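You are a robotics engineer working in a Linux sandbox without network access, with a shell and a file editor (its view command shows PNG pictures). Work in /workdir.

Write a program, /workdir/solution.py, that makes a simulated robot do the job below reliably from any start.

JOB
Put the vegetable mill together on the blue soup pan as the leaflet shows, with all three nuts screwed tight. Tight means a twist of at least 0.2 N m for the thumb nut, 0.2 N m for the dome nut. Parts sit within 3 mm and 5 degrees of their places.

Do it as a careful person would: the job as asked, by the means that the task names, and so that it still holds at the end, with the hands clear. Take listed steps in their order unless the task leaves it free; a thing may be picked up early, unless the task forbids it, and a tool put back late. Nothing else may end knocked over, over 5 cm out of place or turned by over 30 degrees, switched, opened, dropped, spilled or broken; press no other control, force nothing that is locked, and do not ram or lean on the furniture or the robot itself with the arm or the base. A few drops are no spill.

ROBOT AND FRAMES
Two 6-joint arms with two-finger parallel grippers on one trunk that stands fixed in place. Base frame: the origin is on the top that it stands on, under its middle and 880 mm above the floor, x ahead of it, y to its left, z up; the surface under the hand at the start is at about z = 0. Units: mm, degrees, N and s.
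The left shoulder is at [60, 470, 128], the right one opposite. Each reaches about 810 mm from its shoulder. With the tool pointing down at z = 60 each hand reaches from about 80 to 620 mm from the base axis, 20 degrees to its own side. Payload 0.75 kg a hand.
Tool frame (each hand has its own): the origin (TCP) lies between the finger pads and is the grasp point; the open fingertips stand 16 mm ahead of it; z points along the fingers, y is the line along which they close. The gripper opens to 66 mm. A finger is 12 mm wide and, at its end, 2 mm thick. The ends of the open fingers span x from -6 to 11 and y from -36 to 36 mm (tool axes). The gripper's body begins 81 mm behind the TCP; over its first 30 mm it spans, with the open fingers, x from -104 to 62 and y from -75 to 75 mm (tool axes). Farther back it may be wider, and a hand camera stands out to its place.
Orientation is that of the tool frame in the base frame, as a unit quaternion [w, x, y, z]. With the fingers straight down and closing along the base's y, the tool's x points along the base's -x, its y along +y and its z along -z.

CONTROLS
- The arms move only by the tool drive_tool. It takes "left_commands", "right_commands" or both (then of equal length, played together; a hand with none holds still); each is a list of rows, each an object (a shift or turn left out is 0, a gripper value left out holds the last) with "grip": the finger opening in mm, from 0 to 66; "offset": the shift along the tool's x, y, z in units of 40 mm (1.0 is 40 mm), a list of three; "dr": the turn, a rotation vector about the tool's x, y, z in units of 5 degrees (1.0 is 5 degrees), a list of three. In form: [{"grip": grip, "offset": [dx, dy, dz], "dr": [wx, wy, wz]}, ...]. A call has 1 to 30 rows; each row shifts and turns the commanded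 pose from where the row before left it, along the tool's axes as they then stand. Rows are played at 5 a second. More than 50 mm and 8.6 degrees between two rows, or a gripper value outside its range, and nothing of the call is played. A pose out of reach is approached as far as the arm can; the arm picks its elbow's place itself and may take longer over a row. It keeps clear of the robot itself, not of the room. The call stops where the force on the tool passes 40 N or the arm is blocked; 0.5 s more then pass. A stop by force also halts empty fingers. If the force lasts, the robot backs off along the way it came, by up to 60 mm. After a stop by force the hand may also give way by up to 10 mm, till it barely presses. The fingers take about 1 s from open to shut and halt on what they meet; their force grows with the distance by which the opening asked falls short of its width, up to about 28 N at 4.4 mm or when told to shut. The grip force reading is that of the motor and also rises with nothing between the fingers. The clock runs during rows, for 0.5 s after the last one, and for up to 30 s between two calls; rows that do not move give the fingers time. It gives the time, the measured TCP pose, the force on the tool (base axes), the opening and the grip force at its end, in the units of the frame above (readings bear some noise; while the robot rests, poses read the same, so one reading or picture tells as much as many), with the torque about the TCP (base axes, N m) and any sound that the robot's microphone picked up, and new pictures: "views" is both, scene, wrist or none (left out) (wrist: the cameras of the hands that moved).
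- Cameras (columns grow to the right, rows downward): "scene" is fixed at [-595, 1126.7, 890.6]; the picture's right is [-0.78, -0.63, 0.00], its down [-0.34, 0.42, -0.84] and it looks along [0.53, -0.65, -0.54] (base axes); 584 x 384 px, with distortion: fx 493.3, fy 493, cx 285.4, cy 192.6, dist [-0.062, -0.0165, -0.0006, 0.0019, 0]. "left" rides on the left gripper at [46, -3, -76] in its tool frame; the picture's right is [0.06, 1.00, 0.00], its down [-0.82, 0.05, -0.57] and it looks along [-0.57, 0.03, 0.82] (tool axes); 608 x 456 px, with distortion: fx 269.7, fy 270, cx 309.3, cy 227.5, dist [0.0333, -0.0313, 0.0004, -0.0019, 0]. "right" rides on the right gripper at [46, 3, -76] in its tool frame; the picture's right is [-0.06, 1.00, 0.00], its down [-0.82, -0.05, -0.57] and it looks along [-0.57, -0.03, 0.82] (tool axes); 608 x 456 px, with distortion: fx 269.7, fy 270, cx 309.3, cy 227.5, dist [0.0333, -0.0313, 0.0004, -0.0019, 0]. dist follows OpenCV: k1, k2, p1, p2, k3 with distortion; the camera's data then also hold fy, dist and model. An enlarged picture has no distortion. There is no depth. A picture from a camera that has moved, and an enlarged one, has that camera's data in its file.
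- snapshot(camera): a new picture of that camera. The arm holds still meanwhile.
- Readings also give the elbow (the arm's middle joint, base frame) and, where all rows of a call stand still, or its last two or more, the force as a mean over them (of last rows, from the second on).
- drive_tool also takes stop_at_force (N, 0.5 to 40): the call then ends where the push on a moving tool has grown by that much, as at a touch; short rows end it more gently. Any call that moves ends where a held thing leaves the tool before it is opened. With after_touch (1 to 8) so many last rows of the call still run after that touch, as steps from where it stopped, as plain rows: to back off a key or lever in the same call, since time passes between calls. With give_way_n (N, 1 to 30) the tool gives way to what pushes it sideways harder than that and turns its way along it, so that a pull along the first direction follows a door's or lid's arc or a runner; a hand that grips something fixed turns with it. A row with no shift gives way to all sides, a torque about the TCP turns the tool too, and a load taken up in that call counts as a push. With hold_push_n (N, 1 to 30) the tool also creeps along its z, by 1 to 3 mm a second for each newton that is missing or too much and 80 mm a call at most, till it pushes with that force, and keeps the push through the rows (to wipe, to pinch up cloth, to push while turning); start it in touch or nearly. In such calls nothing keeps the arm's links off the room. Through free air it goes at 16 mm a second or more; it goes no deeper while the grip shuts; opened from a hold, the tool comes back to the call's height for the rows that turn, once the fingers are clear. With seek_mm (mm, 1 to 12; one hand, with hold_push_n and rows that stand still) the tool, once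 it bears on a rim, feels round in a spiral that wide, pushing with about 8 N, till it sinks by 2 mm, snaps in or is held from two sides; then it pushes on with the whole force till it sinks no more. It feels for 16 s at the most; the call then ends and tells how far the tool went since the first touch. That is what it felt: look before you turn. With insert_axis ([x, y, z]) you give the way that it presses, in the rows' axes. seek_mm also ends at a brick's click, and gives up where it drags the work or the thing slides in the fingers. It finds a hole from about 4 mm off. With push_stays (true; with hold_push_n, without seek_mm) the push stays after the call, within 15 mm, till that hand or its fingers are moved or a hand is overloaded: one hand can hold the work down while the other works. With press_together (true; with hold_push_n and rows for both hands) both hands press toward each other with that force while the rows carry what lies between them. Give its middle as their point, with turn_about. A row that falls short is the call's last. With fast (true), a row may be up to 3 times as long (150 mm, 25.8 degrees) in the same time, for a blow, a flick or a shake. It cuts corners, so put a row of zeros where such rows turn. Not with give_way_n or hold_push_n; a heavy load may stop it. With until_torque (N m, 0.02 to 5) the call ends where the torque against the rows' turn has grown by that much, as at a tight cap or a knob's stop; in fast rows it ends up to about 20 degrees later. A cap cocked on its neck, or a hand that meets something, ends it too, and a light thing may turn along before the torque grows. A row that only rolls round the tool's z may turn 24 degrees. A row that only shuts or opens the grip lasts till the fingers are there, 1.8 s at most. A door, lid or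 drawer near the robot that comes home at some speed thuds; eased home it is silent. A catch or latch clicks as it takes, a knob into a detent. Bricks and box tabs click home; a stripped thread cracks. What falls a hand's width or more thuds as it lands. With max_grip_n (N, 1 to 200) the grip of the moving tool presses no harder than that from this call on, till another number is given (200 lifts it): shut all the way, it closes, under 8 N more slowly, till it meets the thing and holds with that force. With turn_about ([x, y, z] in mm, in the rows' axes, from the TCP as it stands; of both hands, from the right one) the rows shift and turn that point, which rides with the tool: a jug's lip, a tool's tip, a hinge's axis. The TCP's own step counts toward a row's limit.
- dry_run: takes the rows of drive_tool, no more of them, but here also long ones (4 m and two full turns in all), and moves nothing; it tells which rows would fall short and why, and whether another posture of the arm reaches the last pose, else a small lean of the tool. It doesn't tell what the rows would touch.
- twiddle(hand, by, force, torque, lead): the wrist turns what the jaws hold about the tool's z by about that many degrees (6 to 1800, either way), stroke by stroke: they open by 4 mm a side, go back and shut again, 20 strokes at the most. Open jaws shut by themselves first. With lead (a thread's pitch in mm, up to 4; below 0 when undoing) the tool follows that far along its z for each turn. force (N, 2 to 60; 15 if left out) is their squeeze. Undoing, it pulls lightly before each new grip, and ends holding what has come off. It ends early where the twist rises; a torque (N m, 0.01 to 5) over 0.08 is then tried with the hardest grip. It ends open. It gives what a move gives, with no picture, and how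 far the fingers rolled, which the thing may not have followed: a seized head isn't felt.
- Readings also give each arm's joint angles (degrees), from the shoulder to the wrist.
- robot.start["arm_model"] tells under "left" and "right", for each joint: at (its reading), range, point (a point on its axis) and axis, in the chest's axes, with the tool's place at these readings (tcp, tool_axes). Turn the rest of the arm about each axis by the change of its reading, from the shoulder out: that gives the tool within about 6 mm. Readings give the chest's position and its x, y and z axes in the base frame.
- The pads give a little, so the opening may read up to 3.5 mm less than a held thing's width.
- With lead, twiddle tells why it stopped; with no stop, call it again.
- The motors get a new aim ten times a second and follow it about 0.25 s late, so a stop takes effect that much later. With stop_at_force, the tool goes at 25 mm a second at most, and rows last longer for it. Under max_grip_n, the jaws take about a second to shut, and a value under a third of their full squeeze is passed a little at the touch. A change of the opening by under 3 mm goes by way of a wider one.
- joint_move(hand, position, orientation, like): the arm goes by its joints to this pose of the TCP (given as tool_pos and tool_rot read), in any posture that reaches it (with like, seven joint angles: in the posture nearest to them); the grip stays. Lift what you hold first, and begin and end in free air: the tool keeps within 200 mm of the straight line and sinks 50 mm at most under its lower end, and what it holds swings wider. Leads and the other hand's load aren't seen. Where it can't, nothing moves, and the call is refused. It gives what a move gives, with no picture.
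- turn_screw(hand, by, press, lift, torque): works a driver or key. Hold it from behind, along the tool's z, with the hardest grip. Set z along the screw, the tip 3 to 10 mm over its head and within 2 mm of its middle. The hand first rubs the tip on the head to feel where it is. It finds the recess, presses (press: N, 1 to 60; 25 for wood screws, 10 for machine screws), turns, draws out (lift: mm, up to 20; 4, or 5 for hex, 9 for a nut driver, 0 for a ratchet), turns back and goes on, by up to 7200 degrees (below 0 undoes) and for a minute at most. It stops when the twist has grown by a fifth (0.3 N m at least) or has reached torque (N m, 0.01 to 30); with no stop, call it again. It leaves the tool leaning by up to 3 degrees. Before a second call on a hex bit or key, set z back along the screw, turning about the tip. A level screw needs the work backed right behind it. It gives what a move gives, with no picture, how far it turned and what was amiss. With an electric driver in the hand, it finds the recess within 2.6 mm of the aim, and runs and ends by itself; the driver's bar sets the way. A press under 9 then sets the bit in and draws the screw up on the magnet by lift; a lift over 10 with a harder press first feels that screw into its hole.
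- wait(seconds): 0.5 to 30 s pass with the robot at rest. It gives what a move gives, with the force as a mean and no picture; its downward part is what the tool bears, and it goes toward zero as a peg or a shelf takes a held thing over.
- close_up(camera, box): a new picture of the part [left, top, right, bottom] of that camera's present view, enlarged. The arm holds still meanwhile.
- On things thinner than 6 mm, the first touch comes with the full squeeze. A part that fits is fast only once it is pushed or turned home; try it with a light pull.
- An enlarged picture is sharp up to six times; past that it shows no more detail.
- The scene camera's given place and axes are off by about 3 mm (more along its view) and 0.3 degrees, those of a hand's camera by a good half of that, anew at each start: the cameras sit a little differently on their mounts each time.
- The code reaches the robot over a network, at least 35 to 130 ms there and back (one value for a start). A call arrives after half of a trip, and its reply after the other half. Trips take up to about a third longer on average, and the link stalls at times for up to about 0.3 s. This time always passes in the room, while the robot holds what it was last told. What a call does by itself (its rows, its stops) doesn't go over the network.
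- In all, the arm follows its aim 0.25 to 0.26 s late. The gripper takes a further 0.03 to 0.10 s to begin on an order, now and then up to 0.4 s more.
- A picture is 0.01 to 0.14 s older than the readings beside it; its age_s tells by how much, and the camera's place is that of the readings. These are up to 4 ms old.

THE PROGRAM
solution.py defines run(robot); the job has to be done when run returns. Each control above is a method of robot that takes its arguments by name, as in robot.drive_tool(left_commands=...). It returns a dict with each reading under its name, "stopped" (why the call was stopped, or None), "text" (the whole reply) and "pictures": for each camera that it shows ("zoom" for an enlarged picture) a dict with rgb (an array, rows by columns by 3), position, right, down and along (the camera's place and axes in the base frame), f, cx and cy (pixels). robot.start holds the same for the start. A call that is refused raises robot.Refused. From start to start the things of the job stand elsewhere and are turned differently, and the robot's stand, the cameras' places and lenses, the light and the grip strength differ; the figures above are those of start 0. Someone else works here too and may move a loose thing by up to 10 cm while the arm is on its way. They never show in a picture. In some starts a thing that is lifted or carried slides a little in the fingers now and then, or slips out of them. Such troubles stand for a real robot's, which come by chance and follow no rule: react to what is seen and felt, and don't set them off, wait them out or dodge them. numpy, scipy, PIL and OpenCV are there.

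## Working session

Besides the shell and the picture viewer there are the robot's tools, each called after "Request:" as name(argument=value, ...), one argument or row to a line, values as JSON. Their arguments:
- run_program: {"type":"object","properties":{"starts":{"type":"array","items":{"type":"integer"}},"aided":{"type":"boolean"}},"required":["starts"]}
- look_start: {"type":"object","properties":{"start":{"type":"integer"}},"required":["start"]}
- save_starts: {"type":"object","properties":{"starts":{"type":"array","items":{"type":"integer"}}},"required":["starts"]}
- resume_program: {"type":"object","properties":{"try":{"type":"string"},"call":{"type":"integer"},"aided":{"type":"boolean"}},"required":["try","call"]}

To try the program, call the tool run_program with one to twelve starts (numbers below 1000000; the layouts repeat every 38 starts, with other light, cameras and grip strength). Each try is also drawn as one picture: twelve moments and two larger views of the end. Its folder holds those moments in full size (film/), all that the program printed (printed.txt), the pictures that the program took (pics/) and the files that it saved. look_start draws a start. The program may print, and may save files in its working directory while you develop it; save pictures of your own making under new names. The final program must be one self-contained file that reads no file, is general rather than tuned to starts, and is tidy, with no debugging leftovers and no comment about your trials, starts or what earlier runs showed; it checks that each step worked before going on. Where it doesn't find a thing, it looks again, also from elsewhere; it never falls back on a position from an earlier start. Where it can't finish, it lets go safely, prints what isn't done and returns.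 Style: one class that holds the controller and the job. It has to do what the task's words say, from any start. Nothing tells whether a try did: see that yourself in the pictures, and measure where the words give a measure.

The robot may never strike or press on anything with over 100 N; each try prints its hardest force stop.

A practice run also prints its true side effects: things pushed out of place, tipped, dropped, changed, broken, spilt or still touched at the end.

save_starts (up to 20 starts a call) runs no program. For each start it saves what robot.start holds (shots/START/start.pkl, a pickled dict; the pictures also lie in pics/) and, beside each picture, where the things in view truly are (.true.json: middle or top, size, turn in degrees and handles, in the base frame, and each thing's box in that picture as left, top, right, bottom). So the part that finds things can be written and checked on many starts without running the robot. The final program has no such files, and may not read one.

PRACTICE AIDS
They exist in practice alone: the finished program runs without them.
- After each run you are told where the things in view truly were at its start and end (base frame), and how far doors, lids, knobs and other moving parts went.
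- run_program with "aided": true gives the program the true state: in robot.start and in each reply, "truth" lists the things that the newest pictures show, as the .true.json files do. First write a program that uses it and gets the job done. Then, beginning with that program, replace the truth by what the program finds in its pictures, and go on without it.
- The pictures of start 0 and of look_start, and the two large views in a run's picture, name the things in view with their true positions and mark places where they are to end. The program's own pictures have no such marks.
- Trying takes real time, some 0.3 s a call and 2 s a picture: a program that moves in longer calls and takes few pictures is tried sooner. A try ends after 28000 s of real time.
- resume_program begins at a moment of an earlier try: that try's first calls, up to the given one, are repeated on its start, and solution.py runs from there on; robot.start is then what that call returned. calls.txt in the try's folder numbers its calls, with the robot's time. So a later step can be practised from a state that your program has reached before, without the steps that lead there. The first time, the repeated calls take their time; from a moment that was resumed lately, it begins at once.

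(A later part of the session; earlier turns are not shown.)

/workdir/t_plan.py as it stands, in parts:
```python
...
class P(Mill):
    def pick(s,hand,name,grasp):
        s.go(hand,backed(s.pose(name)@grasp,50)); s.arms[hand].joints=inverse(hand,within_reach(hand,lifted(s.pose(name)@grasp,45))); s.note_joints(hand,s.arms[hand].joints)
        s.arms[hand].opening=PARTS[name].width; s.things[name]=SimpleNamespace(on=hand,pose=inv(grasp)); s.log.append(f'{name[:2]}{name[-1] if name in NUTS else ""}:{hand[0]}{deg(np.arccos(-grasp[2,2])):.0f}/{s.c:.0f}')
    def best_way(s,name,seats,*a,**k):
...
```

```bash
cd /workdir && sed -i "s|{s.c:.0f}')$|{s.c:.0f}'); return np.eye(4)|" t_plan.py && (timeout 560 python3 t_plan.py $(seq 0 18) > /tmp/p1 2>&1 &); timeout 560 python3 t_plan.py $(seq 19 37) > /tmp/p2 2>&1; sleep 20; cat /tmp/p1 /tmp/p2 | cut -c1-220
```

```text
0 18s bo:l30/0 ease 0.1 di:l0/0 pa:l15/1 ~3 sp:r15/inf STAGE(120,60) sp:l0/0 ba:l30/5 nu1:r15/inf STAGE(120,60) nu1:l0/0 nu2:r0/4 STAGE(120,60) nu2:l0/0 cr:l15/3 do:l30/2 hold 0.1 slide 0
1 18s bo:l30/0 ease 0.1 di:l0/0 pa:l30/3 ~3 sp:r15/inf ~3 STAGE(120,60) sp:l0/0 ba:r0/inf STAGE(120,60) ba:l30/2 nu1:l15/1 nu2:r30/2 cr:r30/12 STAGE(120,-60) cr:l0/0 do:r15/inf STAGE(120,-60) do:l0/0 hold 0.0 slide 0
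2 13s bo:l30/0 ease 0.1 di:l0/0 pa:l15/1 ~3 sp:r30/inf STAGE(120,-60) sp:l0/0 ba:l30/3 nu1:l30/4 nu2:l15/1 cr:l30/2 do:l30/2 hold 0.1 slide 0
3 17s bo:l30/0 ease 0.1 di:l0/0 pa:l15/1 ~3 sp:r30/inf ~3 STAGE(90,90) sp:l0/0 ba:l30/5 nu1:l0/0 nu2:l0/0 cr:r30/10 STAGE(120,60) cr:l0/0 do:l0/0 hold 0.1 slide 0
4 15s bo:l30/0 ease 0.5 di:l0/0 pa:l0/1 ~5 ~3 sp:r30/inf ~3 STAGE(180,60) sp:l0/0 ba:l15/1 nu1:l15/2 nu2:l15/1 cr:l0/0 do:l30/2 hold 0.2 slide 0
5 16s bo:l30/0 ease 0.1 di:l0/0 pa:l15/1 sp:r30/inf STAGE(90,90) sp:l0/0 ba:l30/3 nu1:l30/2 nu2:r30/9 STAGE(90,90) nu2:l0/0 cr:l30/3 do:l0/0 ~3 hold 0.1 slide 0
6 16s DRAG(-21,-37)/0 bo:l30/0 ease 3.5 di:l15/3 pa:l0/0 sp:l15/1 ba:l0/0 ~3 nu1:l15/1 ~3 nu2:l0/0 cr:l15/1 do:l0/0 hold 2.3 slide 0
7 17s bo:l30/0 ease 0.4 di:l0/0 pa:l15/4 sp:r30/inf STAGE(120,60) sp:l0/0 ba:r0/inf STAGE(120,60) ba:l30/2 nu1:r30/2 ~3 nu2:r15/inf STAGE(120,60) nu2:l0/0 cr:l0/3 do:l30/3 hold 0.1 slide 0
8 14s bo:l30/0 ease 0.5 di:l0/0 pa:l0/1 ~5 ~3 sp:r15/inf STAGE(120,60) sp:l0/0 ba:l15/1 nu1:l30/4 nu2:l30/2 cr:l0/0 do:l30/2 ~3 hold 0.2 slide 0
9 22s bo:l30/0 ease 1.0 di:l15/3 pa:l30/3 ~3 sp:r30/inf STAGE(150,60) sp:l0/0 ba:r0/inf STAGE(150,60) ba:l30/2 nu1:r30/6 STAGE(150,60) nu1:l0/0 nu2:l15/1 cr:r30/11 do:r0/inf STAGE(150,60) do:l0/0 hold 0.0 slide 0
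10 11s bo:l30/0 ease 2.6 di:l0/0 pa:l0/0 sp:l30/2 ba:l0/0 nu1:l15/1 nu2:l15/1 cr:l15/9 do:l15/1 hold 1.6 slide 0
11 18s bo:l30/0 ease 0.1 di:l0/0 pa:l15/1 ~3 sp:r30/inf ~3 STAGE(120,30) sp:l0/0 ba:l30/5 nu1:l0/0 nu2:l0/0 cr:r30/10 STAGE(120,-60) cr:l0/0 do:l0/0 hold 0.1 slide 0
12 22s DRAG(-21,37)/0 bo:l30/0 ease 0.3 di:l15/3 pa:l30/4 sp:r30/inf STAGE(150,60) sp:l0/0 ba:r0/inf STAGE(150,60) ba:l30/2 nu1:l15/1 nu2:l15/1 cr:r30/inf STAGE(150,60) cr:l0/1 do:r15/inf STAGE(150,60) do:l0/0 hold 0.0 s
13 no board
14 17s bo:l30/0 ease 0.1 di:l0/0 pa:l15/1 ~3 sp:r15/inf STAGE(120,60) sp:l0/0 ba:l30/5 ~3 nu1:r15/inf ~3 STAGE(120,60) nu1:l0/0 nu2:l0/0 ~3 cr:l15/4 ~3 do:l30/2 hold 0.1 slide 0
15 12s bo:l30/0 ease 0.5 di:l0/0 pa:l0/1 ~5 sp:r30/inf ~3 STAGE(120,-60) sp:l0/0 ba:l15/1 nu1:l30/3 nu2:l30/2 cr:l30/4 do:l30/2 ~3 hold 0.2 slide 0
16 25s bo:l30/0 ease 0.1 ~3 di:l0/2 ~3 pa:l30/3 ~3 sp:r30/inf STAGE(150,-30) sp:l0/0 ba:r0/inf STAGE(90,-180) ba:l30/3 ~3 nu1:r30/inf STAGE(150,-30) nu1:l0/0 nu2:r15/6 STAGE(150,-30) nu2:l0/0 cr:l15/1 ~3 do:l0/0 hold 0.1
17 12s bo:l30/1 ease 4.3 di:r15/3 pa:r15/2 sp:r30/2 ba:r30/2 nu1:r15/1 nu2:r0/inf STAGE(120,-60) nu2:l0/0 cr:r30/2 do:r30/2 hold 0.0 slide 0
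18 18s bo:l30/0 ease 0.1 di:l0/0 pa:l15/1 ~3 sp:r15/inf STAGE(120,60) sp:l0/0 ba:l30/5 ~3 nu1:r15/inf STAGE(120,60) nu1:l0/0 nu2:l0/0 cr:r30/10 STAGE(120,60) cr:l0/0 do:l0/0 hold 0.1 slide 0
19 15s DRAG(-7,-42)/1 bo:l30/0 ease 10.8 di:l0/0 pa:l0/0 ba:l0/0 nu1:l15/1 ~3 ~3 nu2:l15/1 ~3 cr:l0/0 do:l15/1 ~3 hold 4.5 slide 0
20 13s DRAG(-21,-37)/0 bo:l30/0 ease 0.6 di:l0/0 pa:l0/0 ~3 sp:l30/2 ba:l0/0 nu1:l0/0 cr:l30/3 do:l0/0 hold 0.3 slide 0
21 15s DRAG(-7,-42)/0 bo:l30/0 ease 5.3 di:l0/0 pa:l0/0 sp:l15/1 ba:l0/0 ~3 nu1:l15/1 ~3 nu2:l0/0 cr:l30/3 do:l15/1 ~3 hold 3.6 slide 0
22 15s bo:l30/0 ease 0.1 di:l0/0 pa:l15/1 ~3 sp:r15/inf STAGE(120,60) sp:l0/0 ba:l30/11 ~3 nu1:r15/inf STAGE(120,60) nu1:l0/0 nu2:l30/2 cr:l0/0 do:l30/2 hold 0.1 slide 0
23 19s bo:l30/0 ease 0.4 di:l0/0 pa:l15/4 ~3 sp:r30/inf STAGE(120,-60) sp:l0/0 ba:r0/inf STAGE(120,60) ba:l30/2 ~3 nu1:r30/2 ~3 ~3 nu2:r15/inf STAGE(120,-60) nu2:l0/0 cr:r0/13 STAGE(120,-60) cr:l0/0 do:r0/inf STAGE(120,-
24 16s bo:l30/0 ease 0.1 di:l0/0 pa:l15/1 ~3 sp:r30/inf ~3 STAGE(120,60) sp:l0/0 ba:l30/5 nu1:l30/3 nu2:l30/4 cr:l0/0 do:l15/1 hold 0.1 slide 0
25 12s bo:l30/0 ease 1.1 di:l0/0 pa:l0/0 sp:l30/2 ba:l0/0 ~3 nu1:l15/1 nu2:l30/2 cr:l30/3 do:l0/0 hold 0.7 slide 0
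26 19s bo:l30/0 ease 0.1 di:l0/0 pa:l15/2 ~3 sp:r15/inf ~3 STAGE(120,60) sp:l0/0 ba:r0/inf STAGE(120,60) ba:l0/3 nu1:r30/2 nu2:l15/1 cr:r0/11 STAGE(90,-90) cr:l15/1 do:l30/2 ~3 hold 0.0 slide 0
27 21s bo:l30/0 ease 0.1 di:l0/0 pa:l30/2 ~3 sp:r15/inf STAGE(120,60) sp:l0/0 ba:r0/inf STAGE(120,60) ba:l30/2 nu1:r30/3 ~3 nu2:r15/inf ~3 STAGE(120,60) nu2:l0/0 cr:r30/11 STAGE(120,60) cr:l0/0 do:l15/1 hold 0.1 slide 0
28 20s DRAG(-21,37)/0 bo:l30/0 ease 0.7 di:l0/0 pa:l30/5 ~3 sp:r15/inf STAGE(150,60) sp:l0/0 ba:r0/inf STAGE(150,60) ba:l30/2 nu1:l15/1 nu2:l15/1 cr:r30/inf STAGE(150,60) cr:l0/0 do:l30/2 hold 0.0 slide 0
29 26s bo:l30/0 ease 0.1 di:l0/0 pa:l15/1 ~3 sp:r15/inf ~3 STAGE(90,-60) sp:l0/0 ba:r0/inf STAGE(120,60) ba:l0/3 nu1:r15/inf STAGE(90,-60) nu1:l0/0 nu2:r15/inf STAGE(90,-60) nu2:l0/0 cr:r30/10 STAGE(90,-60) cr:l0/0 do:r0
30 23s bo:l30/0 ease 0.1 di:l0/0 pa:l15/2 ~3 sp:r30/inf STAGE(90,-90) sp:l0/1 ba:r0/inf STAGE(120,60) ba:l0/3 nu1:r30/2 ~3 nu2:r15/inf STAGE(90,-90) nu2:l0/0 cr:r30/10 STAGE(90,-90) cr:l15/1 ~3 do:r15/inf ~3 STAGE(90,-90
31 16s bo:l30/2 ease 0.1 di:l0/0 pa:l15/1 ~3 sp:r15/inf STAGE(150,-60) sp:l0/0 ba:l30/5 nu1:l30/2 nu2:r15/6 STAGE(150,-60) nu2:l0/0 cr:l0/0 do:l15/1 hold 0.1 slide 0
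32 16s DRAG(-21,37)/0 bo:l30/0 ease 0.3 di:l15/3 pa:l30/4 sp:r15/inf STAGE(90,90) sp:l0/0 ba:r0/inf STAGE(90,90) ba:l0/3 nu1:l0/1 nu2:r30/2 cr:l0/3 ~3 do:l0/0 hold 0.0 slide 0
33 15s bo:l30/0 ease 5.5 di:l0/0 pa:l0/0 sp:l30/2 ba:l0/2 nu1:l15/1 ~3 nu2:l0/0 cr:l30/3 do:l30/2 hold 4.2 slide 0
34 15s bo:l30/0 ease 0.4 di:l0/0 pa:l15/4 ~3 sp:r30/inf STAGE(120,-30) sp:l0/0 ba:r0/inf STAGE(120,-60) ba:l0/3 nu1:r30/2 ~3 nu2:l15/1 cr:l30/11 do:l0/0 hold 0.1 slide 0
35 20s bo:l30/0 ease 0.1 di:l0/0 pa:l15/1 ~3 sp:r15/inf STAGE(120,90) sp:l0/0 ba:l30/5 ~3 nu1:r15/inf STAGE(120,90) nu1:l0/0 nu2:l0/0 cr:r30/10 STAGE(120,90) cr:l0/0 do:l15/1 hold 0.1 slide 0
36 14s bo:l30/0 ease 0.2 di:l0/0 pa:l15/1 ~3 sp:r30/inf STAGE(120,-60) sp:l0/0 ba:l30/5 ~3 nu1:l30/5 cr:r30/10 STAGE(120,-60) cr:l0/0 do:l0/0 hold 0.1 slide 0
37 20s DRAG(-32,27)/0 bo:l30/0 ease 0.4 di:l15/3 pa:l30/4 ~3 sp:r15/inf ~3 STAGE(150,60) sp:l0/0 ba:r0/inf STAGE(120,-60) ba:l30/2 nu1:r30/2 nu2:r15/inf ~3 STAGE(150,60) nu2:l0/0 cr:r30/inf STAGE(150,60) cr:l0/1 hold 0.0
```

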